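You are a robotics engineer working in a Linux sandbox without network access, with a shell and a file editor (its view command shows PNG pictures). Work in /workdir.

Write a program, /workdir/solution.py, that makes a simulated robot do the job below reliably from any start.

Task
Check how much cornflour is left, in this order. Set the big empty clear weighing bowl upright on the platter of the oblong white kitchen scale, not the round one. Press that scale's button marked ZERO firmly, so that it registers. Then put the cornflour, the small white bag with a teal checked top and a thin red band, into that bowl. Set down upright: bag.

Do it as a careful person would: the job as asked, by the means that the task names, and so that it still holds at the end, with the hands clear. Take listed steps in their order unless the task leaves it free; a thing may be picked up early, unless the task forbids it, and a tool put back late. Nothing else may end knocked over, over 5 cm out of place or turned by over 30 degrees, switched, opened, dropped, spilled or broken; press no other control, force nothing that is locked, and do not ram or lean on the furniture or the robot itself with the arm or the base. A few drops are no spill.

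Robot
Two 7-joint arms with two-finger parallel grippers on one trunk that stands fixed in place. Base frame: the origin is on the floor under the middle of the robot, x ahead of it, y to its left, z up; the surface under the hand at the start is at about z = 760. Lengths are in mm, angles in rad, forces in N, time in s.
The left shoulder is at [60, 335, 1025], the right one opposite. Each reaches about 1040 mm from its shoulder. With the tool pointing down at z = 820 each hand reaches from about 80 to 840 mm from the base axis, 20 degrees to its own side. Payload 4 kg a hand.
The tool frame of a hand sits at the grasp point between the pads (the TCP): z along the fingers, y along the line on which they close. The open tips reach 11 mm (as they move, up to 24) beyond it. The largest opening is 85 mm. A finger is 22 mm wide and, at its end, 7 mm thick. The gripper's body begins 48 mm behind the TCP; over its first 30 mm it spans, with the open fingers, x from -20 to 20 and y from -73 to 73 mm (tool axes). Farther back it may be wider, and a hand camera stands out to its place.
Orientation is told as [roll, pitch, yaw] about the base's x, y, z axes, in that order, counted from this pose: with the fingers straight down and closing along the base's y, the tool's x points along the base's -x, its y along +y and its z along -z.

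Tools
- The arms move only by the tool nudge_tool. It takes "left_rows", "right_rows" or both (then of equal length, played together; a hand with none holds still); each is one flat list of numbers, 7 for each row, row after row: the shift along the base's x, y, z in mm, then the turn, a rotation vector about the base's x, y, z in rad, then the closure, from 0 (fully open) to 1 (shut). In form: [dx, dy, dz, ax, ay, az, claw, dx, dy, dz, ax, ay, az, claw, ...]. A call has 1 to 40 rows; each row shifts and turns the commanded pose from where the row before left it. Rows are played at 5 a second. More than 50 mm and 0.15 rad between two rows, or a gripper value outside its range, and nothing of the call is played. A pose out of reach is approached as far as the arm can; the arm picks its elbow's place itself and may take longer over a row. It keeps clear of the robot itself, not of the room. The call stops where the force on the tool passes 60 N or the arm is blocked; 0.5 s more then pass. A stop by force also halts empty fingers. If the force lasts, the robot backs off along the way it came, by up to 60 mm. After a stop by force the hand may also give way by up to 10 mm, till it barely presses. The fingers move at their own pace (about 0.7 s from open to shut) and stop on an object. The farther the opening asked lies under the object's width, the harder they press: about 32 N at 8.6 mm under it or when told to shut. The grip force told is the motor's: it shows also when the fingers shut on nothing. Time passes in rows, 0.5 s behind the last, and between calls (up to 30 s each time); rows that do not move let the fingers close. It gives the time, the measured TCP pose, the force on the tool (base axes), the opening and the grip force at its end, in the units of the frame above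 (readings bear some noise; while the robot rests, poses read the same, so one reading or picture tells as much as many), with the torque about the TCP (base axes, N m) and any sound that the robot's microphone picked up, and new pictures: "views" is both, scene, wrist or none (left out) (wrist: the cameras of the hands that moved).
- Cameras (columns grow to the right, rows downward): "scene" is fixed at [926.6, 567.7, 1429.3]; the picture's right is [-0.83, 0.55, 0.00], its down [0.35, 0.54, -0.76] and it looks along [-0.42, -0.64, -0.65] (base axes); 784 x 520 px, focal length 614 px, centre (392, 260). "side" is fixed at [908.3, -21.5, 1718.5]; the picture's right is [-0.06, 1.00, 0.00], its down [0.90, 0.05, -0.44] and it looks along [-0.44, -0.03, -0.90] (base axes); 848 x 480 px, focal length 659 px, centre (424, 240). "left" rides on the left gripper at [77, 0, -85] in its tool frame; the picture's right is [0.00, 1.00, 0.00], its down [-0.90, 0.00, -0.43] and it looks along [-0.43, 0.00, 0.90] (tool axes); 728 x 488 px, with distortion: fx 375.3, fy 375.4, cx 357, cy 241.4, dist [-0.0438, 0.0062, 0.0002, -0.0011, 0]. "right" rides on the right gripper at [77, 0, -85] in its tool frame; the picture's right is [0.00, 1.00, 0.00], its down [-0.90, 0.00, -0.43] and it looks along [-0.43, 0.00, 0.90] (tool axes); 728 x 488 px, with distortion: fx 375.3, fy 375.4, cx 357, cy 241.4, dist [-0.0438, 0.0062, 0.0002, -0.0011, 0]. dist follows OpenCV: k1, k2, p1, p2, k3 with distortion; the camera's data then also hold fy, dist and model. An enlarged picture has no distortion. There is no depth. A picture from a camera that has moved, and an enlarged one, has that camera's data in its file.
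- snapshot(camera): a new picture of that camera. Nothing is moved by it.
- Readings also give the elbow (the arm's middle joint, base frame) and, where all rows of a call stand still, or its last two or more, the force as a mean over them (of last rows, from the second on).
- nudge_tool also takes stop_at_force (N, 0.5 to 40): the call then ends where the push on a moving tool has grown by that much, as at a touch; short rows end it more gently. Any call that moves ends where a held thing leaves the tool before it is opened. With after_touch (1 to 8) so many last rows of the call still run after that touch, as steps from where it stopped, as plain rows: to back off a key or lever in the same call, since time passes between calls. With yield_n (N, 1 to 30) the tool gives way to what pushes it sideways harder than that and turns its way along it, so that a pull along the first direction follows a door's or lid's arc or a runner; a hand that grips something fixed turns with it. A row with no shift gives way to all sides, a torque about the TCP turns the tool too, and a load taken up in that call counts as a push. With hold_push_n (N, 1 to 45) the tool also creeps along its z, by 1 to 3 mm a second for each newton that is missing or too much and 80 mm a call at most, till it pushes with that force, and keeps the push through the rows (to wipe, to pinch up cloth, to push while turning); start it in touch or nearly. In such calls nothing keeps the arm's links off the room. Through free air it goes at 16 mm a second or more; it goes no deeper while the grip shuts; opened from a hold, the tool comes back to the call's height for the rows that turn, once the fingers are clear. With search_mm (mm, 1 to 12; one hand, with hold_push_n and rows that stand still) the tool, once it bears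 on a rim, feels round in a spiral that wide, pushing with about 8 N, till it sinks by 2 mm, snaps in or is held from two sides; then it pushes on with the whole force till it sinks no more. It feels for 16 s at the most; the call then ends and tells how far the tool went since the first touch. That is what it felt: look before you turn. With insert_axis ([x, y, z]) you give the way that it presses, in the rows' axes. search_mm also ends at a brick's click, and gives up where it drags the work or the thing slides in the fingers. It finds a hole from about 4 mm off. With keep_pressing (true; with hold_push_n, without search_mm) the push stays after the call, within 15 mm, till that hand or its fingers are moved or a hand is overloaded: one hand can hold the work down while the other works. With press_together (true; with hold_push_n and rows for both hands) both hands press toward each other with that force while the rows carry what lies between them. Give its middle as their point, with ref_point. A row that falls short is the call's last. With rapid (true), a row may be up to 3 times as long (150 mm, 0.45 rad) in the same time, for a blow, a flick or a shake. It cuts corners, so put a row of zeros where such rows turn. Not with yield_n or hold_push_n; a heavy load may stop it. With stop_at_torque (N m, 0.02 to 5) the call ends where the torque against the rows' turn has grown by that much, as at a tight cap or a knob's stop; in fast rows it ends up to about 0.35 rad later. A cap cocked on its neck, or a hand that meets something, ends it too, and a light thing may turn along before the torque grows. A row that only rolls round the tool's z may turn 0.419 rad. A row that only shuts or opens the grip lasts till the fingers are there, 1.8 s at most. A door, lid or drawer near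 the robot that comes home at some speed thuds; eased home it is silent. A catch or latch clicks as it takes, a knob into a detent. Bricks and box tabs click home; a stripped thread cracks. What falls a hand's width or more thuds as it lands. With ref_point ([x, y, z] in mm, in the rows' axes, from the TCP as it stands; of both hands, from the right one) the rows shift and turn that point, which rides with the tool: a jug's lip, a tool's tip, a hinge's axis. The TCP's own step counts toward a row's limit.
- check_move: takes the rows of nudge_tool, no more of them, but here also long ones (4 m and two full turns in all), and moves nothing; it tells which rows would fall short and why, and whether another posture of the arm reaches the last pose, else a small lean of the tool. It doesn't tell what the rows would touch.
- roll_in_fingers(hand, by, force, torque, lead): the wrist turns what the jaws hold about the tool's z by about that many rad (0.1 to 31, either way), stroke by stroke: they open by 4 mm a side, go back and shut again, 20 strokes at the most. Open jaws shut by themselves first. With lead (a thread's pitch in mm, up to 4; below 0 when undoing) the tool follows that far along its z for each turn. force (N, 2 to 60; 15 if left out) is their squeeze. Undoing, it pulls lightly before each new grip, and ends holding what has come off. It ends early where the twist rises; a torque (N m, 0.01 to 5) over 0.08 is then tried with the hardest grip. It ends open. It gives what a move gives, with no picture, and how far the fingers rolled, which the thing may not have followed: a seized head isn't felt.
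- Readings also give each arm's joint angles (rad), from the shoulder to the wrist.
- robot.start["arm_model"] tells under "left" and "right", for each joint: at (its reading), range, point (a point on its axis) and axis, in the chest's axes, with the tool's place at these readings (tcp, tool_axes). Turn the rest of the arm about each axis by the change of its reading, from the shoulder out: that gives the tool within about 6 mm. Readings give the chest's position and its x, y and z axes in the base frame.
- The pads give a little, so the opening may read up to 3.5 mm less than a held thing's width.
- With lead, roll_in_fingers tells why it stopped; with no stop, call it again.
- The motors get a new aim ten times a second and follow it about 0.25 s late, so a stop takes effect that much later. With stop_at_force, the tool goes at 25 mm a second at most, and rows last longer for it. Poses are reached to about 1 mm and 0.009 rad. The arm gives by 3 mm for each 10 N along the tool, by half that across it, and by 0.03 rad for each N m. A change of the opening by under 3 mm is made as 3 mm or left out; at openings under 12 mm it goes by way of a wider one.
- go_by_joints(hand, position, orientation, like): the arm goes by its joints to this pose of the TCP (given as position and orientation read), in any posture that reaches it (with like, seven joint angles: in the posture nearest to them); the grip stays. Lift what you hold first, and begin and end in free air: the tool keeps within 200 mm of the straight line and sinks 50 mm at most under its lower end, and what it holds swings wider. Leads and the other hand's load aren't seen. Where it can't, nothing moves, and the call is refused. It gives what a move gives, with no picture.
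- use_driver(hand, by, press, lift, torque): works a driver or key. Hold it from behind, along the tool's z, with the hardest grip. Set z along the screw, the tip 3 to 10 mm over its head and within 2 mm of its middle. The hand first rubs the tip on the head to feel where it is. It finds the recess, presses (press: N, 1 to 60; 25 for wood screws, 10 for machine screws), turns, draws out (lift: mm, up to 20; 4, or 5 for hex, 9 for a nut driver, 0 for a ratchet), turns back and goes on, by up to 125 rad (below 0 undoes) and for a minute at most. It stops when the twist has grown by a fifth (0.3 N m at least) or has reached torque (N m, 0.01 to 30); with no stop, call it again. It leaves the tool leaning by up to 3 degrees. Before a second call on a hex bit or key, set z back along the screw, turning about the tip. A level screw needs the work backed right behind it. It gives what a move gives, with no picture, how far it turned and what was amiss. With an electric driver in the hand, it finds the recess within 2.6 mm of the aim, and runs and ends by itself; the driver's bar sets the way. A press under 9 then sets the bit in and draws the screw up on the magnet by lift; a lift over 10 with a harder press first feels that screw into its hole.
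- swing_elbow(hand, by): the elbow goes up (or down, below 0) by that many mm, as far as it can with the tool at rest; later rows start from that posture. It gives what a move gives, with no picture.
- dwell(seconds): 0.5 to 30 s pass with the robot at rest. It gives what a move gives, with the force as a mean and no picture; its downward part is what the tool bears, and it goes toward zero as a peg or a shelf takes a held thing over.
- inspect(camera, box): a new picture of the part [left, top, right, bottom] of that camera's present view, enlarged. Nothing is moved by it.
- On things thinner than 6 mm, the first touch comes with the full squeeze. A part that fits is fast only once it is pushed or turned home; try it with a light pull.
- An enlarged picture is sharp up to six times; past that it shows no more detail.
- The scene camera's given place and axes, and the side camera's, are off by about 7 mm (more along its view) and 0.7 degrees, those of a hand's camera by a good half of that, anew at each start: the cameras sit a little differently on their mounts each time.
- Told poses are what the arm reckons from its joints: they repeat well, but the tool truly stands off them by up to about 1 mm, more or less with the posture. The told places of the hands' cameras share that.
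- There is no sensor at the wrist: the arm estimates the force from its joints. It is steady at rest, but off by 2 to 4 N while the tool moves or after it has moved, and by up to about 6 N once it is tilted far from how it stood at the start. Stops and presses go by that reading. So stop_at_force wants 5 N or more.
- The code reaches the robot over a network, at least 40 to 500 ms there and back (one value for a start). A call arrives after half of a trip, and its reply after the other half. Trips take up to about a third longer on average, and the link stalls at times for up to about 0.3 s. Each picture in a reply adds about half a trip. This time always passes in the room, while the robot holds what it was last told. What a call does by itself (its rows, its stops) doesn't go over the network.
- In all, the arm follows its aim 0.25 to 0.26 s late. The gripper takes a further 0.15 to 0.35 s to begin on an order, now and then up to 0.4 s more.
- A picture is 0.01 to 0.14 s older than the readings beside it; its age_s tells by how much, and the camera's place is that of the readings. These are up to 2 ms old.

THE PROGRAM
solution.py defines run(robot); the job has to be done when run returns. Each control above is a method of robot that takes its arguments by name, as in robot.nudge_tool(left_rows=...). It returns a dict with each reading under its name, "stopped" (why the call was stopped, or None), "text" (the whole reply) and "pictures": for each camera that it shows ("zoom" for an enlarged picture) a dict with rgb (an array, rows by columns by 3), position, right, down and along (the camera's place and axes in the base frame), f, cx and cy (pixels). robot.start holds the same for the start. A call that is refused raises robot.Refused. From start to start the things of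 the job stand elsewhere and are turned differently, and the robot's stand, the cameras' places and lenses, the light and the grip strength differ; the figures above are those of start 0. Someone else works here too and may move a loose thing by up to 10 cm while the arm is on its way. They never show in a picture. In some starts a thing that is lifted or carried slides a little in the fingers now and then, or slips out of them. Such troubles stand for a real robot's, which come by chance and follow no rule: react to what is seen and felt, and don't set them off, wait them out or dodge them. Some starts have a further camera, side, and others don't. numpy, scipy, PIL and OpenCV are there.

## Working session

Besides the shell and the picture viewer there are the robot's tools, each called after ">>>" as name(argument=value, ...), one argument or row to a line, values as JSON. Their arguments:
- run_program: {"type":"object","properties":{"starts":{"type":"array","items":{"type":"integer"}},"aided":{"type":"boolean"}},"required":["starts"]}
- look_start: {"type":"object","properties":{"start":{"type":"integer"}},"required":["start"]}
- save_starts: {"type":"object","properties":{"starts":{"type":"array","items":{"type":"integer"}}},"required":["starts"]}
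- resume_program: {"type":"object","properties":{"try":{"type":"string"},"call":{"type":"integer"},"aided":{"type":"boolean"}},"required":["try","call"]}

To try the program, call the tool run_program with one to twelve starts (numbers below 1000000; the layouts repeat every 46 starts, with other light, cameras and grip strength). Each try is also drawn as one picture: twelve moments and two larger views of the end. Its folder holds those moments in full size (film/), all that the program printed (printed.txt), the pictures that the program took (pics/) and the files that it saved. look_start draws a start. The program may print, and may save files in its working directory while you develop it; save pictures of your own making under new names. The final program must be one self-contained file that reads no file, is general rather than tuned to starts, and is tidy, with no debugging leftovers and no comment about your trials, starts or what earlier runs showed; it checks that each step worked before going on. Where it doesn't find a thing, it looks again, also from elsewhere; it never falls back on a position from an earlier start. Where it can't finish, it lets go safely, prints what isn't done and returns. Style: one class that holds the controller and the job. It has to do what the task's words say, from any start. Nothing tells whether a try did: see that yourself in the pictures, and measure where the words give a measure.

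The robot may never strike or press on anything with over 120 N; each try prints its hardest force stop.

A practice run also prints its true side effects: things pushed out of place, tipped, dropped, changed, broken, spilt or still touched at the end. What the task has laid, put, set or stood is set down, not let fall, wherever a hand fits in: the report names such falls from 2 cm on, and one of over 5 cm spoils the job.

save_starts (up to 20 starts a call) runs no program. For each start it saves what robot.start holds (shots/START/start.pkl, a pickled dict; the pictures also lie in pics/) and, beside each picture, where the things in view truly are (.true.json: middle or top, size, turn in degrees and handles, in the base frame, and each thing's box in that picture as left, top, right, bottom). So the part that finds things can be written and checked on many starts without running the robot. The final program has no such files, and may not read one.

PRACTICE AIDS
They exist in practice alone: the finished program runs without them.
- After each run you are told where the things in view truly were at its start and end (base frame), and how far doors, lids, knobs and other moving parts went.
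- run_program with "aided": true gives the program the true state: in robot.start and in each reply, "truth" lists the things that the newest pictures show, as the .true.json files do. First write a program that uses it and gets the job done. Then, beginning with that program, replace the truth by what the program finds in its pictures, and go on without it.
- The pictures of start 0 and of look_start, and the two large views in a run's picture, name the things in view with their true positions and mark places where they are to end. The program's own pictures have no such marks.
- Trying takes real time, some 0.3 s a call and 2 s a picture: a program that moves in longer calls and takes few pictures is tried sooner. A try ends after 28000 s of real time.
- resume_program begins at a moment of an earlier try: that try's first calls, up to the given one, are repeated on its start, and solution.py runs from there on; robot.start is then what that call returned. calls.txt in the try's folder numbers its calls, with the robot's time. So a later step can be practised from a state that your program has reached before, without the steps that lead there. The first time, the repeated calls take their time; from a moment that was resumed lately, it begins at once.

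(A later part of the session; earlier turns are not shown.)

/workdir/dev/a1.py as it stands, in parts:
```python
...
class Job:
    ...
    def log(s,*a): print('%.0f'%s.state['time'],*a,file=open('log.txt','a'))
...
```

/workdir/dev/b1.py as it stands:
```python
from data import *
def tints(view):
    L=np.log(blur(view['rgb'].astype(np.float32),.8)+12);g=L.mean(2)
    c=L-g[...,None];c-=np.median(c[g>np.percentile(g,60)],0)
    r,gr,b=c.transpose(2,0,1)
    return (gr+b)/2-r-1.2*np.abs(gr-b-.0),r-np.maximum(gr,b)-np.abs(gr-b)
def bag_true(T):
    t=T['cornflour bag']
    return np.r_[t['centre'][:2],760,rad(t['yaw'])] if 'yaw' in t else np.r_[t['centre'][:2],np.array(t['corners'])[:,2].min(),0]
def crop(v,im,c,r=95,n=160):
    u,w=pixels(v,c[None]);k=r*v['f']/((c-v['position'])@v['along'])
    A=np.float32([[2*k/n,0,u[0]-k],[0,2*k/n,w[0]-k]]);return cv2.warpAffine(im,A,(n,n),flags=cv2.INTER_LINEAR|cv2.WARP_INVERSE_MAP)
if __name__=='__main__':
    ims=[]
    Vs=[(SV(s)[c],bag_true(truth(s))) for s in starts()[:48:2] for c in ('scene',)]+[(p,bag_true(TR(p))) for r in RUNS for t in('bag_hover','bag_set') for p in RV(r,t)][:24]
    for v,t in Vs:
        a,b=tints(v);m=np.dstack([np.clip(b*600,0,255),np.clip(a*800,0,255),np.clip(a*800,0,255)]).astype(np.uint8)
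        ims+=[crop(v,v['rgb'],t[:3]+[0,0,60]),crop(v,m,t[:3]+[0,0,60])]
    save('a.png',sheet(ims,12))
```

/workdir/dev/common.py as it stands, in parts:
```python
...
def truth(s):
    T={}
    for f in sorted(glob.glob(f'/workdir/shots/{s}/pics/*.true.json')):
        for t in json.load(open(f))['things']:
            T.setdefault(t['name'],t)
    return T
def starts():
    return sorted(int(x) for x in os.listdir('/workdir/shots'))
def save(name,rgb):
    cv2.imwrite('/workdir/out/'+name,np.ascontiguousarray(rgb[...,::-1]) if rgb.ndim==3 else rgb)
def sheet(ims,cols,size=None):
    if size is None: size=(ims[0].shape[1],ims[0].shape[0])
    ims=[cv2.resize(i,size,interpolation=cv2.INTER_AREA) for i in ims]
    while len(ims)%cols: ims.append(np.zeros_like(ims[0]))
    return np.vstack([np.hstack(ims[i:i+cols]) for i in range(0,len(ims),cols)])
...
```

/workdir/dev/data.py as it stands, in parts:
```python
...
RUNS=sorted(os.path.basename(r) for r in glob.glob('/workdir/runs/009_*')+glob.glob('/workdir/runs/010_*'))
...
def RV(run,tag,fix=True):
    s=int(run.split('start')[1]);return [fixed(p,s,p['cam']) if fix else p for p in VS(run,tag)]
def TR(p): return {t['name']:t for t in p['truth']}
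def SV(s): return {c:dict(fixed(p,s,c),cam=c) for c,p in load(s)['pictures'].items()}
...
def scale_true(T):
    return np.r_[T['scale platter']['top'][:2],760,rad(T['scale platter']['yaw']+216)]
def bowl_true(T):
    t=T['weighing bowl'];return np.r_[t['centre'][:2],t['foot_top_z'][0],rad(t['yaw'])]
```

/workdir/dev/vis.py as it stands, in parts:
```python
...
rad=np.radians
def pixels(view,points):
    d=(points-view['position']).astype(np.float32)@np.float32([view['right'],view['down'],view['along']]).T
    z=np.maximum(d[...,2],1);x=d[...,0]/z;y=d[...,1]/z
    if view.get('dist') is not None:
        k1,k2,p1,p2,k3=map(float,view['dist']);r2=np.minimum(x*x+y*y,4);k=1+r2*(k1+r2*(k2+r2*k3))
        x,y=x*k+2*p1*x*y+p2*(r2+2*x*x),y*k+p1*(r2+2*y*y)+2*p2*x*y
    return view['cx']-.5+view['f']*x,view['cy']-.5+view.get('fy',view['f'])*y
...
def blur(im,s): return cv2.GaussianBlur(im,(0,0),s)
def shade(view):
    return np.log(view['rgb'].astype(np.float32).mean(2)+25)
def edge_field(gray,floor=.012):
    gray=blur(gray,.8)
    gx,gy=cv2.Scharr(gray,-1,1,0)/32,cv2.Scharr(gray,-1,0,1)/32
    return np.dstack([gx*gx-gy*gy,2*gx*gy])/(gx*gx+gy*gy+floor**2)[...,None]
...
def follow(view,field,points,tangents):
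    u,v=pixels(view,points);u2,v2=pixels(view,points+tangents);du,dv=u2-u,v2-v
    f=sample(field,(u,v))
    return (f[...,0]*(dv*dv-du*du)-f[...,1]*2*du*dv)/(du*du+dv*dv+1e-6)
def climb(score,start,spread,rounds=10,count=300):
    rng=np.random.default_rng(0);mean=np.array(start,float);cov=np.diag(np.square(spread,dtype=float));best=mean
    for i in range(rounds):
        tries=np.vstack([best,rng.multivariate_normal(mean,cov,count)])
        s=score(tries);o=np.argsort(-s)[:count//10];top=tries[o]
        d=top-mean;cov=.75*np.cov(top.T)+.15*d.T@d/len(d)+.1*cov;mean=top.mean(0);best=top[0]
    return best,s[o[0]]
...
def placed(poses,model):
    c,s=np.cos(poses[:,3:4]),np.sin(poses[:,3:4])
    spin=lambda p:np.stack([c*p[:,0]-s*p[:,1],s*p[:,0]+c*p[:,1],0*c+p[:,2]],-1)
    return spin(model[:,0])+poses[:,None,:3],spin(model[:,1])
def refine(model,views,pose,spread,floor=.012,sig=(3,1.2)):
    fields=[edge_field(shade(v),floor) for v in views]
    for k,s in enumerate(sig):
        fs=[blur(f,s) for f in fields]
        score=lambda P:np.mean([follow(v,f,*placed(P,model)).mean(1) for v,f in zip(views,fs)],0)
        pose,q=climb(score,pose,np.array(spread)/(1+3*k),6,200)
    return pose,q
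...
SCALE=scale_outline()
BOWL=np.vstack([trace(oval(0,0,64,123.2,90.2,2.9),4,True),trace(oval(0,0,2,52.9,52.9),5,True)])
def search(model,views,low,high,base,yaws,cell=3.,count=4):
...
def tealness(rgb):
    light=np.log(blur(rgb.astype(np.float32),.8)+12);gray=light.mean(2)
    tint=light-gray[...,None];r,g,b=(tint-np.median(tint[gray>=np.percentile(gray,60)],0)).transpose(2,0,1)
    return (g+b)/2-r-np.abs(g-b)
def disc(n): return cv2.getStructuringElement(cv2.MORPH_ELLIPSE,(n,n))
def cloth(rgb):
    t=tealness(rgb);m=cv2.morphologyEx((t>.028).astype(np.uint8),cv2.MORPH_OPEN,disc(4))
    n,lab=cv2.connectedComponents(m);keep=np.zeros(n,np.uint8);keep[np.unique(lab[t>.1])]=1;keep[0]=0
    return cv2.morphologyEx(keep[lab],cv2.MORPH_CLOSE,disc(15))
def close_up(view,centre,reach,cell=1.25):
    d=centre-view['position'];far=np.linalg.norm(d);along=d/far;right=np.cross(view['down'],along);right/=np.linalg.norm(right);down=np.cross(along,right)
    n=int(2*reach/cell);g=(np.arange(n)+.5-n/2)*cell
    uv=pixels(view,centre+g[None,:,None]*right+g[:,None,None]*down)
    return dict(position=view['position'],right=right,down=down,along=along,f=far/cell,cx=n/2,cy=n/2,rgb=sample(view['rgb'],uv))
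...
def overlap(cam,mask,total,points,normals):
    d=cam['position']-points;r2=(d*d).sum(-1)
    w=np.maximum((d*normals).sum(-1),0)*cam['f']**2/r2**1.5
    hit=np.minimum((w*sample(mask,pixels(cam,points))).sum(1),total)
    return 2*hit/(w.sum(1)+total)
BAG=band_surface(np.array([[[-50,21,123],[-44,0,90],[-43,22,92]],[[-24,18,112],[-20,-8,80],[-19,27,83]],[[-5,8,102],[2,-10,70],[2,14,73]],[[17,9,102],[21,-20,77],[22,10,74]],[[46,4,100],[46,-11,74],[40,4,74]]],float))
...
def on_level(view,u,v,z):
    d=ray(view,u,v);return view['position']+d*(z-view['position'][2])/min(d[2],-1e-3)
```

```bash
cd /workdir/dev; cat > t1.py <<'E'
from data import *
for r in RUNS:
    L=[]
    for tag in('bowl_set','key','bag_over','bag_set'):
        p=RV(r,tag)
        if p and 'weighing bowl' in TR(p[-1]):T=TR(p[-1]);L.append(np.r_[np.array(T['weighing bowl']['centre'][:2])-T['scale platter']['top'][:2]].astype(int).tolist() if 'scale platter' in T else T['weighing bowl']['centre'])
    p=RV(r,'bag_over')
    if not p:continue
    p=p[-1];st=p['state'];h=p['cam'];R=Rot.from_euler('xyz',st[h+'_orientation']).as_matrix()*[-1,1,-1]
    b=TR(p)['cornflour bag'];b2=TR(RV(r,'bag_set')[-1]).get('cornflour bag',{})
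    print(r,L,h,'z',R[:,2].round(2),'tcp',np.round(st[h+'_position']),'bag',b['centre'],'low',np.array(b['corners'])[:,2].min() if 'corners' in b else b,'->',b2.get('centre'))
print(b)
E
python t1.py; cat ../runs/010_start4/calls.txt | tail -14 | cut -c1-200
cat >> vis.py <<'E'
def fit_bag(views,model,centre,base,reach=100):
    """Best places of the bag model near centre; centre is a point on the checked top."""
    seen=[]
    for v in views:
        cam=close_up(v,centre,reach);m=cloth(cam['rgb'])
        if m.any():seen.append((cam,blur(m.astype(np.float32),1.5)))
    if not seen:return None,0
    score=lambda P:np.mean([overlap(c,f,f.sum(),*placed(P,model)) for c,f in seen],0)
    mid=model[:,0].mean(0);w,u=np.argwhere(seen[0][1]>.5).mean(0) if (seen[0][1]>.5).any() else (0,0)
    c=on_level(seen[0][0],u,w,base+mid[2])
    G=np.array([[c[0]+a,c[1]+b,base,y] for y in rad(np.arange(0,360,10)) for a in(-6,0,6) for b in(-6,0,6)])
    G[:,:2]-=Rot.from_euler('z',G[:,3:]).apply(mid)[:,:2]
    s=score(G);out=[]
    for k in range(2):
        g=G[s.argmax()];s[np.cos(G[:,3]-g[3])>0]=-1
        out.append(climb(score,g,[5,5,0,.15],6,100))
    return max(out,key=lambda o:o[1])
def teal_spots(view,z):
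    m=cv2.morphologyEx((tealness(view['rgb'])>.09).astype(np.uint8),cv2.MORPH_CLOSE,disc(13))
    n,lab,stats,mids=cv2.connectedComponentsWithStats(m);out=[]
    for area,mid in zip(stats[1:,4],mids[1:]):
        c=on_level(view,*mid,z);mm2=area*((c-view['position'])@view['along']/view['f'])**2
        if 150<mm2<6000 and 100<c[0]<1050 and abs(c[1])<900:out.append(c)
    return out
E
cat > b5.py <<'E'
from b1 import *
import sys
ims=[]
for s in starts():
    V_=SV(s);t=bag_true(truth(s));line=f'{s}'
    for c,v in V_.items():
        for p in teal_spots(v,851):
            P,q=fit_bag([v],BAG,p,760)
            if P is None:continue
            e=np.linalg.norm(P[:2]-t[:2])
            if e<70:line+=f' {c[:2]}:{q:.2f}'
            elif q>.6:
                line+=f' [{c[:2]} X{q:.2f}]';cam=close_up(v,p,100);im=cam['rgb'].copy();cv2.drawContours(im,cv2.findContours(cloth(cam['rgb']),0,1)[0],-1,(255,0,0),1);cv2.putText(im,f'{q:.2f} {P[0]:.0f},{P[1]:.0f}',(2,14),0,.5,(255,255,0),1);ims.append((q,im))
    print(line,end=' |')
ims.sort(key=lambda a:-a[0]);save('a.png',sheet([i for q,i in ims[:48]],12))
E
python b5.py
```

```text
009_start12 [[-1, -3], [-1, -3], [-1, -3], [-1, -3]] left z [-0.  0. -1.] tcp [672. 216. 955.] bag [669.0, 213.0, 945.0] low 934.0 -> [662.0, 209.0, 867.0]
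009_start22 [[3, -5], [3, -5], [3, -5], [3, -5]] left z [ 0.68 -0.3  -0.67] tcp [ 663. -282.  965.] bag [680.0, -290.0, 944.0] low 893.0 -> [669.0, -287.0, 866.0]
009_start30 [[2, -3], [2, -3], [2, -3], [2, -3]] left z [ 0.68 -0.3  -0.67] tcp [ 694. -249.  964.] bag [972.0, 381.0, 786.0] low 763.0 -> [972.0, 381.0, 786.0]
010_start1 [[2, 0], [2, 0], [2, 0], [2, 0]] left z [ 0.68 -0.3  -0.67] tcp [ 692. -248.  964.] bag [704.0, -256.0, 945.0] low 889.0 -> [699.0, -256.0, 866.0]
010_start16 [[0, 0], [0, 0], [0, 0], [0, 0]] right z [ 0.28  0.31 -0.91] tcp [ 768. -333.  964.] bag [767.0, -334.0, 951.0] low 896.0 -> [768.0, -335.0, 866.0]
010_start19 [[0, -5], [0, -5], [0, -5], [0, -5]] left z [ 0.5  -0.55 -0.67] tcp [ 685. -325.  964.] bag [699.0, -341.0, 944.0] low 884.0 -> [694.0, -350.0, 866.0]
010_start2 [[3, -5], [3, -5], [3, -5], [3, -5]] left z [ 0.68 -0.3  -0.67] tcp [ 659. -286.  964.] bag [671.0, -295.0, 947.0] low 888.0 -> [667.0, -298.0, 866.0]
010_start24 [[0, -1], [0, -1], [0, -1], [-1, -3]] left z [-0.  0. -1.] tcp [672. 218. 955.] bag [675.0, 221.0, 945.0] low 882.0 -> [678.0, 220.0, 867.0]
010_start3 [[-1, 0], [-1, 0], [-1, 0], [-1, 0]] left z [ 0.5  -0.55 -0.67] tcp [ 695. -310.  964.] bag [704.0, -325.0, 947.0] low 889.0 -> [698.0, -327.0, 866.0]
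010_start30 [[2, -1], [2, -1], [2, -1], [4, -11]] left z [ 0.68 -0.3  -0.67] tcp [ 698. -235.  963.] bag [712.0, -251.0, 938.0] low 911.0 -> [714.0, -254.0, 866.0]
010_start34 [[1, 0], [1, 0], [1, 0], [1, 0]] left z [ 0.49 -0.56 -0.67] tcp [ 649. -358.  965.] bag [664.0, -375.0, 945.0] low 885.0 -> [667.0, -370.0, 866.0]
010_start4 [[0, -3], [0, -3], [0, -3], [6, -16]] left z [ 0.5  -0.54 -0.67] tcp [ 658. -352.  964.] bag [665.0, -357.0, 945.0] low 891.0 -> [677.0, -369.0, 866.0]
010_start6 [[0, -1], [0, -1], [0, -1], [0, -1]] left z [ 0.68 -0.3  -0.67] tcp [ 655. -282.  965.] bag [668.0, -290.0, 947.0] low 887.0 -> [664.0, -293.0, 866.0]
{'name': 'cornflour bag', 'centre': [668.0, -290.0, 947.0], 'corners': [[720.0, -319.0, 1007.0], [721.0, -315.0, 1007.0], [621.0, -256.0, 887.0], [616.0, -273.0, 887.0]], 'top_z': 1008.0}
36 56.6 s snapshot
37 58.3 s nudge_tool
38 61.3 s nudge_tool
39 61.4 s snapshot
40 66.9 s nudge_tool
41 67.0 s snapshot
42 67.2 s snapshot
43 68.9 s nudge_tool
44 71.5 s nudge_tool
45 73.3 s nudge_tool
46 75.1 s nudge_tool
47 75.2 s snapshot
48 75.4 s snapshot
49 81.2 s nudge_tool
0 sc:0.91 le:0.89 si:0.91 si:0.91 |1 sc:0.90 sc:0.90 [ri X0.67] si:0.91 si:0.91 |2 sc:0.89 [ri X0.65] le:0.76 si:0.86 |3 [sc X0.79] sc:0.92 [ri X0.81] le:0.87 si:0.76 |4 sc:0.95 le:0.90 si:0.95 |5 sc:0.90 [ri X0.67] [ri X0.88] [ri X0.71] le:0.80 le:0.78 si:0.92 |6 sc:0.93 [ri X0.70] ri:0.91 [ri X0.77] [ri X0.72] le:0.90 si:0.85 [si X0.88] |7 sc:0.85 [sc X0.63] [ri X0.63] [le X0.87] si:0.88 |8 [sc X0.63] [sc X0.60] si:0.90 [si X0.64] |9 sc:0.87 [ri X0.65] le:0.89 si:0.88 |10 sc:0.93 [ri X0.71] [ri X0.83] si:0.89 |11 [sc X0.80] sc:0.95 [ri X0.64] [ri X0.66] le:0.72 si:0.90 |12 [sc X0.74] sc:0.94 le:0.87 si:0.92 |13 [sc X0.60] sc:0.92 [ri X0.68] [ri X0.68] le:0.75 si:0.92 |14 sc:0.90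 [ri X0.70] [ri X0.68] le:0.89 si:0.90 si:0.90 |15 sc:0.95 ri:0.90 le:0.91 si:0.92 |16 sc:0.93 si:0.94 |17 sc:0.89 [ri X0.70] si:0.91 si:0.91 |18 sc:0.87 [ri X0.79] le:0.93 si:0.92 si:0.92 |19 sc:0.95 [ri X0.67] le:0.84 si:0.91 si:0.91 |20 sc:0.90 [ri X0.68] le:0.90 le:0.91 [le X0.83] si:0.78 [si X0.61] [si X0.67] |21 [sc X0.75] sc:0.89 [ri X0.65] si:0.94 |22 sc:0.91 [ri X0.67] [ri X0.77] [si X0.75] si:0.93 |23 sc:0.90 [ri X0.70] ri:0.53 le:0.95 si:0.91 |24 sc:0.90 sc:0.90 [sc X0.76] [ri X0.74] [ri X0.64] le:0.90 le:0.89 le:0.87 si:0.90 |25 sc:0.94 le:0.87 si:0.93 |26 sc:0.91 le:0.94 [si X0.82] si:0.77 |27 [sc X0.84] sc:0.92 [ri X0.70] le:0.90 [si X0.69] si:0.91 si:0.91 |28 [sc X0.77] sc:0.94 [ri X0.72] [ri X0.69] [le X0.66] [le X0.88] si:0.65 |29 [sc X0.76] sc:0.89 [ri X0.77] le:0.93 [si X0.81] si:0.91 |30 [sc X0.65] [sc X0.86] sc:0.90 le:0.83 si:0.94 |31 sc:0.92 [ri X0.73] le:0.90 si:0.95 |32 sc:0.90 sc:0.89 [ri X0.69] [ri X0.85] le:0.89 si:0.91 |33 sc:0.95 [ri X0.67] le:0.90 si:0.91 |34 sc:0.90 le:0.55 si:0.92 |35 sc:0.72 [sc X0.67] [sc X0.68] [ri X0.67] [le X0.73] [le X0.78] si:0.92 |36 [sc X0.68] sc:0.89 [ri X0.70] [ri X0.82] [ri X0.73] si:0.91 |37 sc:0.90 si:0.87 si:0.87 |38 sc:0.95 le:0.51 si:0.92 si:0.92 [si X0.76] |39 [sc X0.72] sc:0.85 [ri X0.69] ri:0.83 le:0.94 si:0.91 si:0.91 |40 sc:0.95 si:0.94 |41 sc:0.89 [ri X0.66] le:0.84 si:0.92 |42 sc:0.90 [ri X0.72] [ri X0.68] [ri X0.70] si:0.91 |43 sc:0.94 [ri X0.75] ri:0.37 [ri X0.73] [ri X0.85] le:0.94 si:0.91 |44 sc:0.89 [ri X0.74] [le X0.72] [le X0.86] si:0.91 si:0.92 |45 [sc X0.65] [sc X0.83] sc:0.89 si:0.87 |46 sc:0.90 [ri X0.81] [ri X0.74] le:0.95 si:0.92 |47 sc:0.91 [ri X0.66] le:0.86 si:0.91 [si X0.77] |53 sc:0.92 [ri X0.67] [le X0.81] si:0.95 |54 sc:0.89 [ri X0.70] si:0.88 |58 sc:0.94 [ri X0.69] le:0.89 [le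 X0.62] [le X0.76] si:0.90 |62 sc:0.94 le:0.58 si:0.92 |
```

View /workdir/out/a.png

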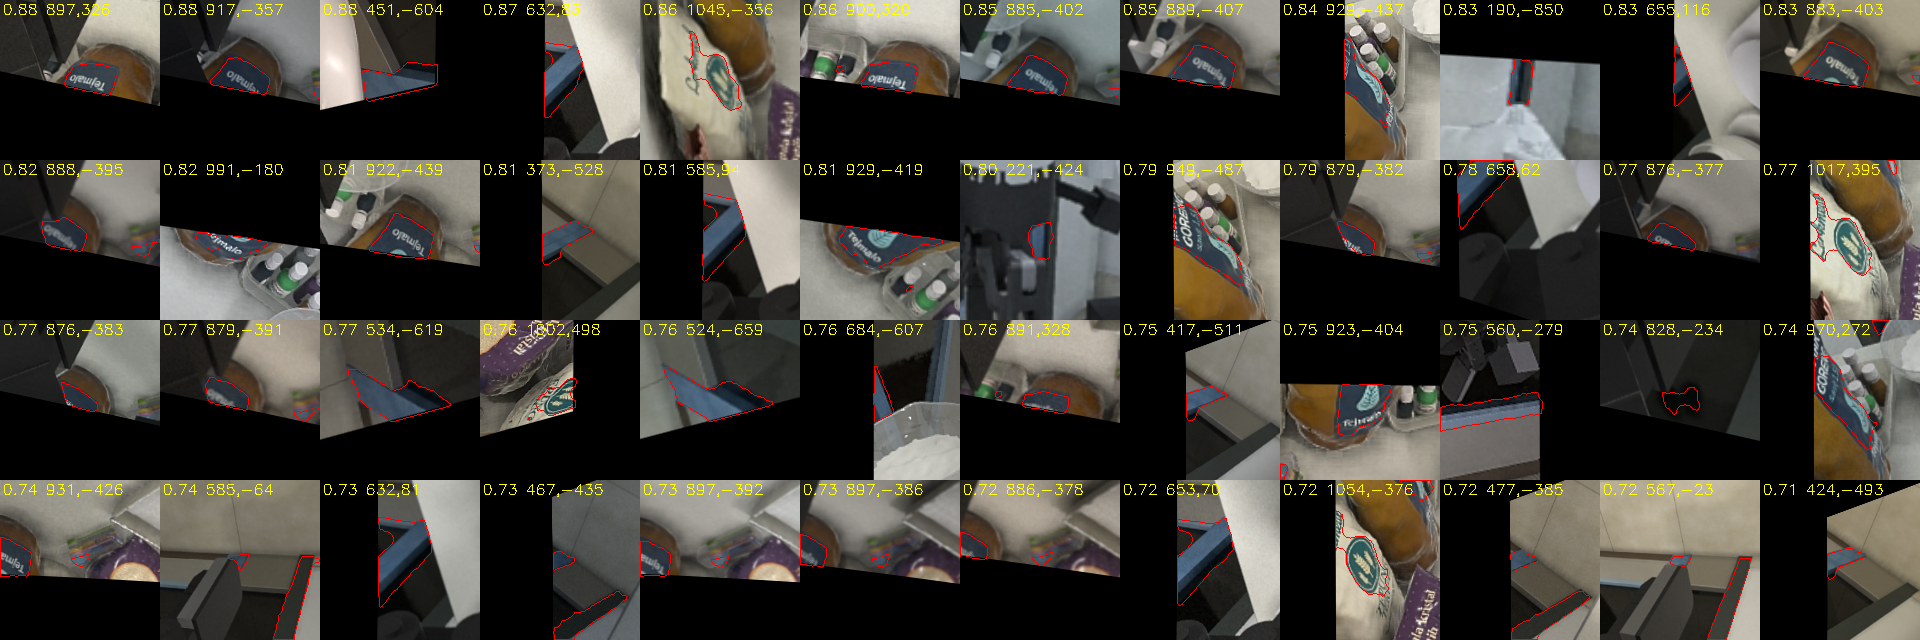

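```bash
cd /workdir/dev; cat > b6.py <<'E'
from b1 import *
rows=[]
Vs=[(v,bag_true(truth(s))) for s in starts() for c,v in SV(s).items()]+[(p,bag_true(TR(p))) for r in RUNS for t in('bag_hover','bag_near','bag_set','bag_sets') for p in RV(r,t) if 'cornflour bag' in TR(p)]
for v,t in Vs:
    base=804 if t[2]>790 else 760
    for p in teal_spots(v,base+91):
        P,q=fit_bag([v],BAG,p,base)
        if P is None or q<.6:continue
        e=np.linalg.norm(P[:2]-t[:2])
        cam=close_up(v,p,100);m=cloth(cam['rgb'])>0;tl=tealness(cam['rgb'])[m];g=cam['rgb'].mean(2)[m];ref=np.percentile(v['rgb'].mean(2),90)
        L=np.log(cam['rgb'].astype(float)+12);tint=L-L.mean(2)[...,None];Lv=np.log(v['rgb'].astype(float)+12);gv=Lv.mean(2);tint=tint[m]-np.median((Lv-gv[...,None])[gv>np.percentile(gv,60)],0)
        rows.append([e<70,q,np.median(g)/ref,np.percentile(tl,90),np.percentile(tl,20),np.mean(tint[:,2]-tint[:,1]),np.mean(tint[:,1]-tint[:,0])])
R=np.array(rows,float)
for k in(1,0):
    print(k,(R[:,0]==k).sum());print(np.percentile(R[R[:,0]==k][:,1:],[0,2,10,50,90,98,100],axis=0).round(2))
F=R[R[:,0]==0];print(F[(F[:,2]>.45)].round(2))
E
python b6.py
```

```text
1 230
[[ 0.61  0.53  0.1   0.   -0.    0.06]
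 [ 0.74  0.57  0.11  0.01  0.01  0.07]
 [ 0.82  0.62  0.12  0.02  0.02  0.08]
 [ 0.9   0.78  0.16  0.03  0.03  0.1 ]
 [ 0.94  0.93  0.2   0.04  0.04  0.11]
 [ 0.95  0.98  0.21  0.04  0.05  0.12]
 [ 0.95  1.    0.23  0.05  0.06  0.13]]
0 117
[[ 0.6   0.03  0.08  0.01 -0.04  0.07]
 [ 0.61  0.04  0.08  0.02 -0.04  0.09]
 [ 0.65  0.19  0.09  0.03  0.01  0.1 ]
 [ 0.72  0.31  0.14  0.05  0.15  0.16]
 [ 0.83  0.44  0.23  0.07  0.2   0.22]
 [ 0.87  0.67  0.43  0.1   0.22  0.24]
 [ 0.88  0.98  0.55  0.11  0.23  0.25]]
[[ 0.    0.63  0.55  0.3   0.03  0.04  0.15]
 [ 0.    0.64  0.5   0.55  0.04  0.01  0.23]
 [ 0.    0.76  0.48  0.5   0.04  0.    0.24]
 [ 0.    0.77  0.69  0.31  0.01 -0.01  0.15]
 [ 0.    0.76  0.48  0.14  0.08  0.21  0.21]
 [ 0.    0.86  0.68  0.25  0.02 -0.04  0.11]
 [ 0.    0.68  0.54  0.43  0.04  0.02  0.2 ]
 [ 0.    0.72  0.55  0.39  0.03  0.01  0.19]
 [ 0.    0.67  0.49  0.08  0.05  0.13  0.13]
 [ 0.    0.69  0.98  0.16  0.02  0.04  0.1 ]
 [ 0.    0.87  0.64  0.26  0.02 -0.04  0.11]]
```

```bash
cd /workdir/dev; cat >> vis.py <<'E'
def placed(poses,model):
    poses=np.atleast_2d(poses);turn=Rot.from_euler('zxy'[:poses.shape[1]-3],poses[:,3:]).as_matrix().transpose(0,2,1)
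    return model[:,0]@turn+poses[:,None,:3],model[:,1]@turn
E
cat > t2.py <<'E'
from data import *
import time
def sight(M,v,near,yaws,reach=130):
    F=search(M,[v],near[:2]-reach,near[:2]+reach,near[2],yaws,count=2)
    return [refine(M,[v],f[0],[3,3,0,.04],sig=(4,2) if M is BOWL else (3,1.2)) for f in F]
for name,M,tags,tf,yaws in(('bowl',BOWL,('bowl_hover','bowl_near','bowl_at','bowl_set','key','bag_over','bag_set'),bowl_true,rad(np.arange(0,180,6))),('scale',SCALE,('scale','bowl_over','bowl_set','key','bag_over','bag_set'),scale_true,rad(np.arange(0,360,5)))):
    for tag in tags:
        L=[]
        for r in RUNS:
            for p in RV(r,tag):
                try:t=tf(TR(p))
                except KeyError:continue
                (P,s),(P2,s2)=sight(M,p,t+[40,-30,0,0],yaws);L.append(f'{np.linalg.norm(P[:2]-t[:2]):.0f}/{s*100:.0f}/{s2*100:.0f}')
        print(name,tag,' '.join(L),flush=True)
for tag in('bowl_lift','bowl_over'):
    for r in RUNS:
        g=RV(r,'bowl_at')[-1];p=RV(r,tag)[-1];h=p['cam'];b=bowl_true(TR(g))
        R=lambda p:Rot.from_euler('xyz',p['state'][h+'_orientation']);X=lambda p:np.array(p['state'][h+'_position'])
        d=R(p)*R(g).inv();e=np.r_[X(p)+d.apply(b[:3]-X(g)),b[3]+d.as_rotvec()[2],0,0]
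        P,s=refine(BOWL,[p],e,[5,5,5,.05,.05,.05],sig=(8,4,2));t=TR(p)['weighing bowl'];c=P[:3]+Rot.from_euler('zxy',P[3:]).apply([0,0,32.5])
        print(tag,r,'est-exp',(P-e)[:3].round(),np.degrees((P-e)[3:]).round(),'est-true',(c-t['centre']).round(),'tilt',t.get('tilt'),round(s,2))
E
python t2.py
```

```text
bowl bowl_hover 4/50/22 3/60/21 3/63/23 4/52/22 2/51/28 3/51/25 4/45/22 3/52/24 2/51/30 1/51/22 3/60/22 1/37/16 3/45/27 2/51/23
bowl bowl_near 2/40/23 2/47/20 3/50/25 4/47/16 3/39/23 2/52/20 3/43/24 2/46/19 3/44/22 2/46/22 3/46/24 0/37/26 1/44/23 2/50/19
bowl bowl_at 4/34/28 4/37/18 3/37/23 5/30/11 4/28/19 4/24/19 2/33/17 2/33/11 3/26/20 4/36/21 201/24/11 3/17/17 2/25/13
bowl bowl_set 4/50/14 3/60/20 4/59/17 4/52/16 3/47/18 3/47/23 3/55/22 3/53/5 3/47/21 4/56/16 2/48/18 3/46/19 2/46/16
bowl key 3/37/16 1/36/17 2/36/15 3/35/16 0/39/18 3/35/16 3/41/18 3/38/16 1/38/19 3/36/16 1/38/14 2/34/17 2/37/15
bowl bag_over 3/35/13 177/24/16 184/20/27 185/21/16 4/31/19 115/18/15 176/24/19 3/42/14 86/18/15 4/23/14 120/18/17 87/21/15 185/24/19
bowl bag_set 4/47/16 3/49/22 3/52/16 4/47/17 3/46/17 3/45/18 1/48/17 1/46/14 3/46/16 3/49/19 3/47/14 2/49/22 2/50/17
scale scale 3/76/20 2/76/20 3/76/22 1/73/16 3/75/19 3/75/21 3/75/20 3/76/18 3/75/22 3/76/22 1/74/22 0/76/22 1/74/21
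scale bowl_over 3/28/29 2/63/22 4/62/19 3/59/20 2/56/22 3/58/14 2/63/18 3/28/31 3/57/14 3/61/20 1/60/21 1/56/20 2/69/19
scale bowl_set 4/49/31 3/70/22 4/71/22 4/70/20 2/70/22 3/68/22 3/70/23 6/51/31 3/69/22 3/70/20 1/69/23 2/70/22 2/70/22
scale key 3/67/16 1/68/17 3/67/17 2/61/16 1/68/16 1/67/18 3/71/19 3/68/17 1/64/17 3/66/17 1/64/18 0/66/18 2/66/17
scale bag_over 4/60/15 108/22/23 89/26/25 173/20/18 4/53/23 116/19/20 115/23/20 2/64/19 115/21/20 107/22/20 90/24/18 119/19/18 87/22/18
scale bag_set 4/65/19 2/46/21 3/53/21 3/44/21 5/54/23 3/50/21 2/41/23 2/64/22 3/51/20 3/50/23 3/49/22 2/53/23 2/48/22
bowl_lift 009_start12 est-exp [ -9. -21.  -5.] [-3. -4. -1.] est-true [ -8. -18.  -5.] tilt 1 0.34
bowl_lift 009_start22 est-exp [6. 3. 4.] [4. 1. 1.] est-true [4. 2. 3.] tilt 1 0.42
bowl_lift 009_start30 est-exp [ 2. -0.  1.] [ 1. -1.  1.] est-true [ 3. -1.  1.] tilt 1 0.36
bowl_lift 010_start1 est-exp [-1. -8. -7.] [-0.  0.  4.] est-true [-1. -7. -8.] tilt 1 0.29
bowl_lift 010_start16 est-exp [  3. -10.  -9.] [-3. -3.  3.] est-true [ 5. -8. -8.] tilt 0 0.32
bowl_lift 010_start19 est-exp [12. -2. -9.] [ 1. -3. -1.] est-true [11. -0. -8.] tilt 0 0.28
bowl_lift 010_start2 est-exp [ 1. -3. -4.] [-0.  1.  2.] est-true [-0. -1. -0.] tilt 1 0.39
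bowl_lift 010_start24 est-exp [-2. -1.  1.] [ 1. -0. -0.] est-true [-1.  1. -0.] tilt 1 0.33
bowl_lift 010_start3 est-exp [ 6. -7. -6.] [ 7. -0. -1.] est-true [ 6. -7. -6.] tilt 0 0.29
bowl_lift 010_start30 est-exp [ 6.  1. -1.] [ 1. -1.  1.] est-true [5. 0. 1.] tilt 1 0.36
bowl_lift 010_start34 est-exp [ 6. -2. -5.] [-4. -3.  0.] est-true [ 6. -0. -7.] tilt 0 0.25
bowl_lift 010_start4 est-exp [ 4.  3. -9.] [ 1. -2.  0.] est-true [ 3.  4. -5.] tilt 0 0.27
bowl_lift 010_start6 est-exp [  6.   7. -11.] [-2. -3. -3.] est-true [  4.   8. -10.] tilt 0 0.3
bowl_over 009_start12 est-exp [ 2. -3.  1.] [-2. -1. -1.] est-true [ 3. -0.  0.] tilt 1 0.34
bowl_over 009_start22 est-exp [ 6. -3. -8.] [3. 0. 0.] est-true [4. 1. 2.] tilt 1 0.4
bowl_over 009_start30 est-exp [ 3. -1. -1.] [1. 0. 1.] est-true [2. 0. 4.] tilt 1 0.38
bowl_over 010_start1 est-exp [7. 2. 0.] [-0. -1.  2.] est-true [ 6.  1. -1.] tilt 1 0.3
bowl_over 010_start16 est-exp [ 2. -4. -3.] [-1. -3. -1.] est-true [ 2. -4. -4.] tilt 0 0.29
bowl_over 010_start19 est-exp [ -4. -14. -13.] [ 4. -2. -1.] est-true [-4. -8. -4.] tilt 0 0.3
bowl_over 010_start2 est-exp [ 1. -3. -9.] [2. 0. 1.] est-true [-1.  0.  1.] tilt 1 0.36
bowl_over 010_start24 est-exp [-1.  1.  1.] [ 4. -0.  2.] est-true [ 1.  2. -0.] tilt 1 0.28
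bowl_over 010_start3 est-exp [ -8. -14. -10.] [ 0. -5. -2.] est-true [-10. -11.  -9.] tilt 0 0.29
bowl_over 010_start30 est-exp [ 6. -2. -1.] [ 0. -1.  1.] est-true [ 5. -2.  1.] tilt 1 0.37
bowl_over 010_start34 est-exp [-5. -8. -6.] [-0. -3.  0.] est-true [-5. -5. -7.] tilt 0 0.28
bowl_over 010_start4 est-exp [-2. -5. -8.] [-1. -1.  0.] est-true [-2. -2. -4.] tilt 1 0.28
bowl_over 010_start6 est-exp [ 2. -4. -5.] [-4. -1.  1.] est-true [ 2. -3. -5.] tilt 0 0.3
```

```bash
cd /workdir/dev; cat > t3.py <<'E'
from data import *
def refine2(model,v,pose,spread,k=1.,floor=.012):
    far=np.median(np.linalg.norm(placed(pose,model)[0][0]-v['position'],axis=1))
    z=min(1,far/v['f']/k)   # shrink so that a pixel is k mm
    small=dict(v,rgb=cv2.resize(v['rgb'],None,fx=z,fy=z,interpolation=cv2.INTER_AREA),**{n:v[n]*z for n in('f','fy','cx','cy') if n in v})
    F=edge_field(shade(small),floor)
    for j,s in enumerate((2.5,1.2)):
        f=blur(F,s);pose,q=climb(lambda P:follow(small,f,*placed(P,model)).mean(1),pose,np.array(spread)/(1+3*j),6,200)
    u,w=pixels(v,placed(pose,model)[0]);vis=((u>0)&(u<728)&(w>0)&(w<488)).mean()
    return pose,q,vis
for k in(1.,1.5):
  for name,M,tags,tf,yaws in(('bowl',BOWL,('bowl_hover','bowl_near','bowl_at','key','bag_set'),bowl_true,rad(np.arange(0,180,6))),('scale',SCALE,('scale','bowl_over','key'),scale_true,rad(np.arange(0,360,5)))):
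    for tag in tags:
        L=[]
        for r in RUNS:
            for p in RV(r,tag):
                try:t=tf(TR(p))
                except KeyError:continue
                near=t+[40,-30,0,0];F=search(M,[p],near[:2]-130,near[:2]+130,near[2],yaws,count=3)
                R=sorted([refine2(M,p,f[0],[3,3,0,.04],k) for f in F],key=lambda a:-a[1]);P,s,vis=R[0]
                L.append(f'{np.linalg.norm(P[:2]-t[:2]):.0f}/{s*100:.0f}/{R[1][1]*100:.0f}')
        print(k,name,tag,' '.join(L),flush=True)
E
python t3.py
```

```text
1.0 bowl bowl_hover 4/54/26 2/65/26 1/69/28 4/59/25 2/53/30 3/54/27 4/48/24 3/56/27 1/54/40 1/56/26 1/65/26 1/39/19 3/48/29 2/53/26
1.0 bowl bowl_near 2/46/28 2/49/24 1/56/29 5/53/21 3/44/28 2/55/24 3/46/26 2/49/21 1/46/26 1/50/25 3/51/27 1/41/28 1/49/26 2/53/22
1.0 bowl bowl_at 3/37/35 4/41/22 4/40/24 4/35/22 5/31/22 2/25/22 1/35/19 1/35/25 1/27/23 4/40/26 199/26/22 3/20/20 2/29/15
1.0 bowl key 3/43/19 2/41/20 1/41/20 3/41/18 1/43/21 3/40/19 3/46/19 3/44/19 1/42/20 2/41/20 2/43/19 2/38/19 1/41/20
1.0 bowl bag_set 4/52/19 2/51/24 2/56/20 4/49/21 4/45/18 3/49/22 2/49/20 1/50/17 3/48/21 4/52/23 3/50/18 1/53/26 2/52/19
1.0 scale scale 3/76/21 2/75/21 3/74/22 1/73/20 3/73/21 3/74/22 3/73/21 3/74/19 3/74/22 3/74/22 1/73/23 0/75/23 1/73/22
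1.0 scale bowl_over 3/32/28 2/61/22 4/61/23 3/59/22 2/56/25 3/59/20 2/60/22 173/31/29 4/57/23 4/60/24 0/60/23 1/56/21 2/67/26
1.0 scale key 3/66/21 1/67/19 3/66/18 2/60/18 1/67/19 1/66/20 3/69/21 3/68/19 1/63/18 3/64/18 1/63/19 0/65/20 2/65/19
1.5 bowl bowl_hover 3/53/27 2/62/26 1/68/29 4/56/30 1/51/33 2/52/30 5/47/26 4/53/29 2/50/41 1/54/27 1/65/28 1/36/21 3/47/30 1/50/29
1.5 bowl bowl_near 2/43/30 2/46/25 1/54/31 4/49/26 3/45/32 2/54/28 3/46/27 1/46/23 1/43/26 1/48/26 2/50/29 1/36/29 1/48/28 2/52/23
1.5 bowl bowl_at 38/36/34 4/39/22 4/37/26 4/33/21 5/28/24 174/25/22 4/34/20 3/29/24 172/27/24 4/37/25 198/26/24 146/22/20 1/27/16
1.5 bowl key 4/44/19 2/42/22 3/42/22 2/43/19 3/45/24 2/42/21 3/46/21 1/45/22 1/44/22 3/43/20 1/44/20 3/40/22 0/43/20
1.5 bowl bag_set 4/49/20 2/47/25 2/52/21 3/45/20 3/41/22 2/42/22 0/44/21 2/48/19 3/45/22 3/46/26 3/46/19 2/49/28 2/47/21
1.5 scale scale 3/69/22 2/70/22 3/69/24 1/68/22 3/68/22 3/68/24 3/69/22 3/69/21 3/69/24 3/69/24 1/67/24 1/70/25 1/69/24
1.5 scale bowl_over 74/32/30 2/56/24 4/56/24 3/53/26 3/51/27 4/54/23 2/55/23 173/33/32 5/53/23 4/54/26 1/55/26 2/51/22 2/62/26
1.5 scale key 3/62/23 1/62/21 3/62/20 1/57/21 1/62/21 1/61/23 3/65/23 3/64/20 1/60/21 3/61/19 1/60/22 0/61/23 3/61/22
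```

```bash
cd /workdir/dev; cat > t4.py <<'E'
from data import *
def sight(M,v,near,yaws,reach=130,sig=(2.5,1.2)):
    F=search(M,[v],near[:2]-reach,near[:2]+reach,near[2],yaws,count=3)
    return sorted([refine(M,[v],f[0],[7,7,0,.05],sig=sig) for f in F],key=lambda a:-a[1])
YS,YB=rad(np.arange(0,360,5)),rad(np.arange(0,180,6))
for r in RUNS:
    s=int(r.split('start')[1]);t=scale_true(truth(s));v=SV(s)['scene']
    (P,q),(P2,q2),_=sight(SCALE,v,t,[t[3]],60);d=t[:3]-P[:3];line=f'{r} shift {d[:2].round()} {q:.2f}/{q2:.2f}'
    for tag,M,tf,Y in(('bowl_overs',SCALE,scale_true,YS),('bowl_sets',BOWL,bowl_true,YB),('bag_overs',BOWL,bowl_true,YB),('bag_sets',BOWL,bowl_true,YB)):
        p=RV(r,tag)[-1]
        try:t=tf(TR(p))
        except KeyError:line+=' -';continue
        p=dict(p,position=p['position']+d);(P,q),(P2,q2),_=sight(M,p,t+[40,-30,0,0],Y)
        line+=f' | {tag} {np.linalg.norm(P[:2]-t[:2]):.0f}/{q*100:.0f}/{q2*100:.0f}'
    print(line,flush=True)
E
python t4.py
```

```text
009_start12 shift [ -0. -11.] 0.52/0.32 | bowl_overs 1/43/43 | bowl_sets 5/34/34 | bag_overs 2/55/33 | bag_sets 1/51/33
009_start22 shift [-16.  -3.] 0.56/0.24 | bowl_overs 0/54/44 | bowl_sets 1/64/36 | bag_overs 2/49/32 | bag_sets 2/53/31
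009_start30 shift [27.  1.] 0.44/0.44 | bowl_overs 1/48/24 | bowl_sets 2/53/31 | bag_overs 2/50/32 | bag_sets 2/50/33
010_start1 shift [15.  1.] 0.48/0.46 | bowl_overs 1/47/30 | bowl_sets 3/41/31 | bag_overs 2/38/30 | bag_sets 5/35/34
010_start16 shift [-22.   4.] 0.57/0.55 | bowl_overs 1/51/24 | bowl_sets 1/67/29 | bag_overs 2/47/29 | bag_sets 2/52/29
010_start19 shift [  5. -15.] 0.55/0.41 | bowl_overs 203/15/12 | bowl_sets 132/15/14 | bag_overs 3/39/24 | bag_sets 1/35/26
010_start2 shift [  2. -13.] 0.60/0.56 | bowl_overs 0/54/28 | bowl_sets 1/59/52 | bag_overs 2/38/31 | bag_sets 3/47/27
010_start24 shift [-2. -8.] 0.58/0.44 | bowl_overs 0/54/24 | bowl_sets 1/66/29 | bag_overs 0/52/27 | bag_sets 1/46/27
010_start3 shift [ 2. -3.] 0.58/0.58 | bowl_overs 0/49/23 | bowl_sets 2/54/30 | bag_overs 1/52/29 | bag_sets 2/49/32
010_start30 shift [27.  1.] 0.44/0.44 | bowl_overs 1/48/25 | bowl_sets 2/53/31 | bag_overs 3/46/34 | bag_sets 2/36/33
010_start34 shift [-8. -5.] 0.56/0.55 | bowl_overs 1/52/33 | bowl_sets 1/62/62 | bag_overs 1/54/31 | bag_sets 1/54/35
010_start4 shift [-2.  4.] 0.63/0.32 | bowl_overs 0/51/31 | bowl_sets 1/65/29 | bag_overs 2/49/30 | bag_sets 2/56/26
010_start6 shift [-16. -11.] 0.54/0.54 | bowl_overs 0/58/43 | bowl_sets 2/66/65 | bag_overs 1/63/58 | bag_sets 2/62/51
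```

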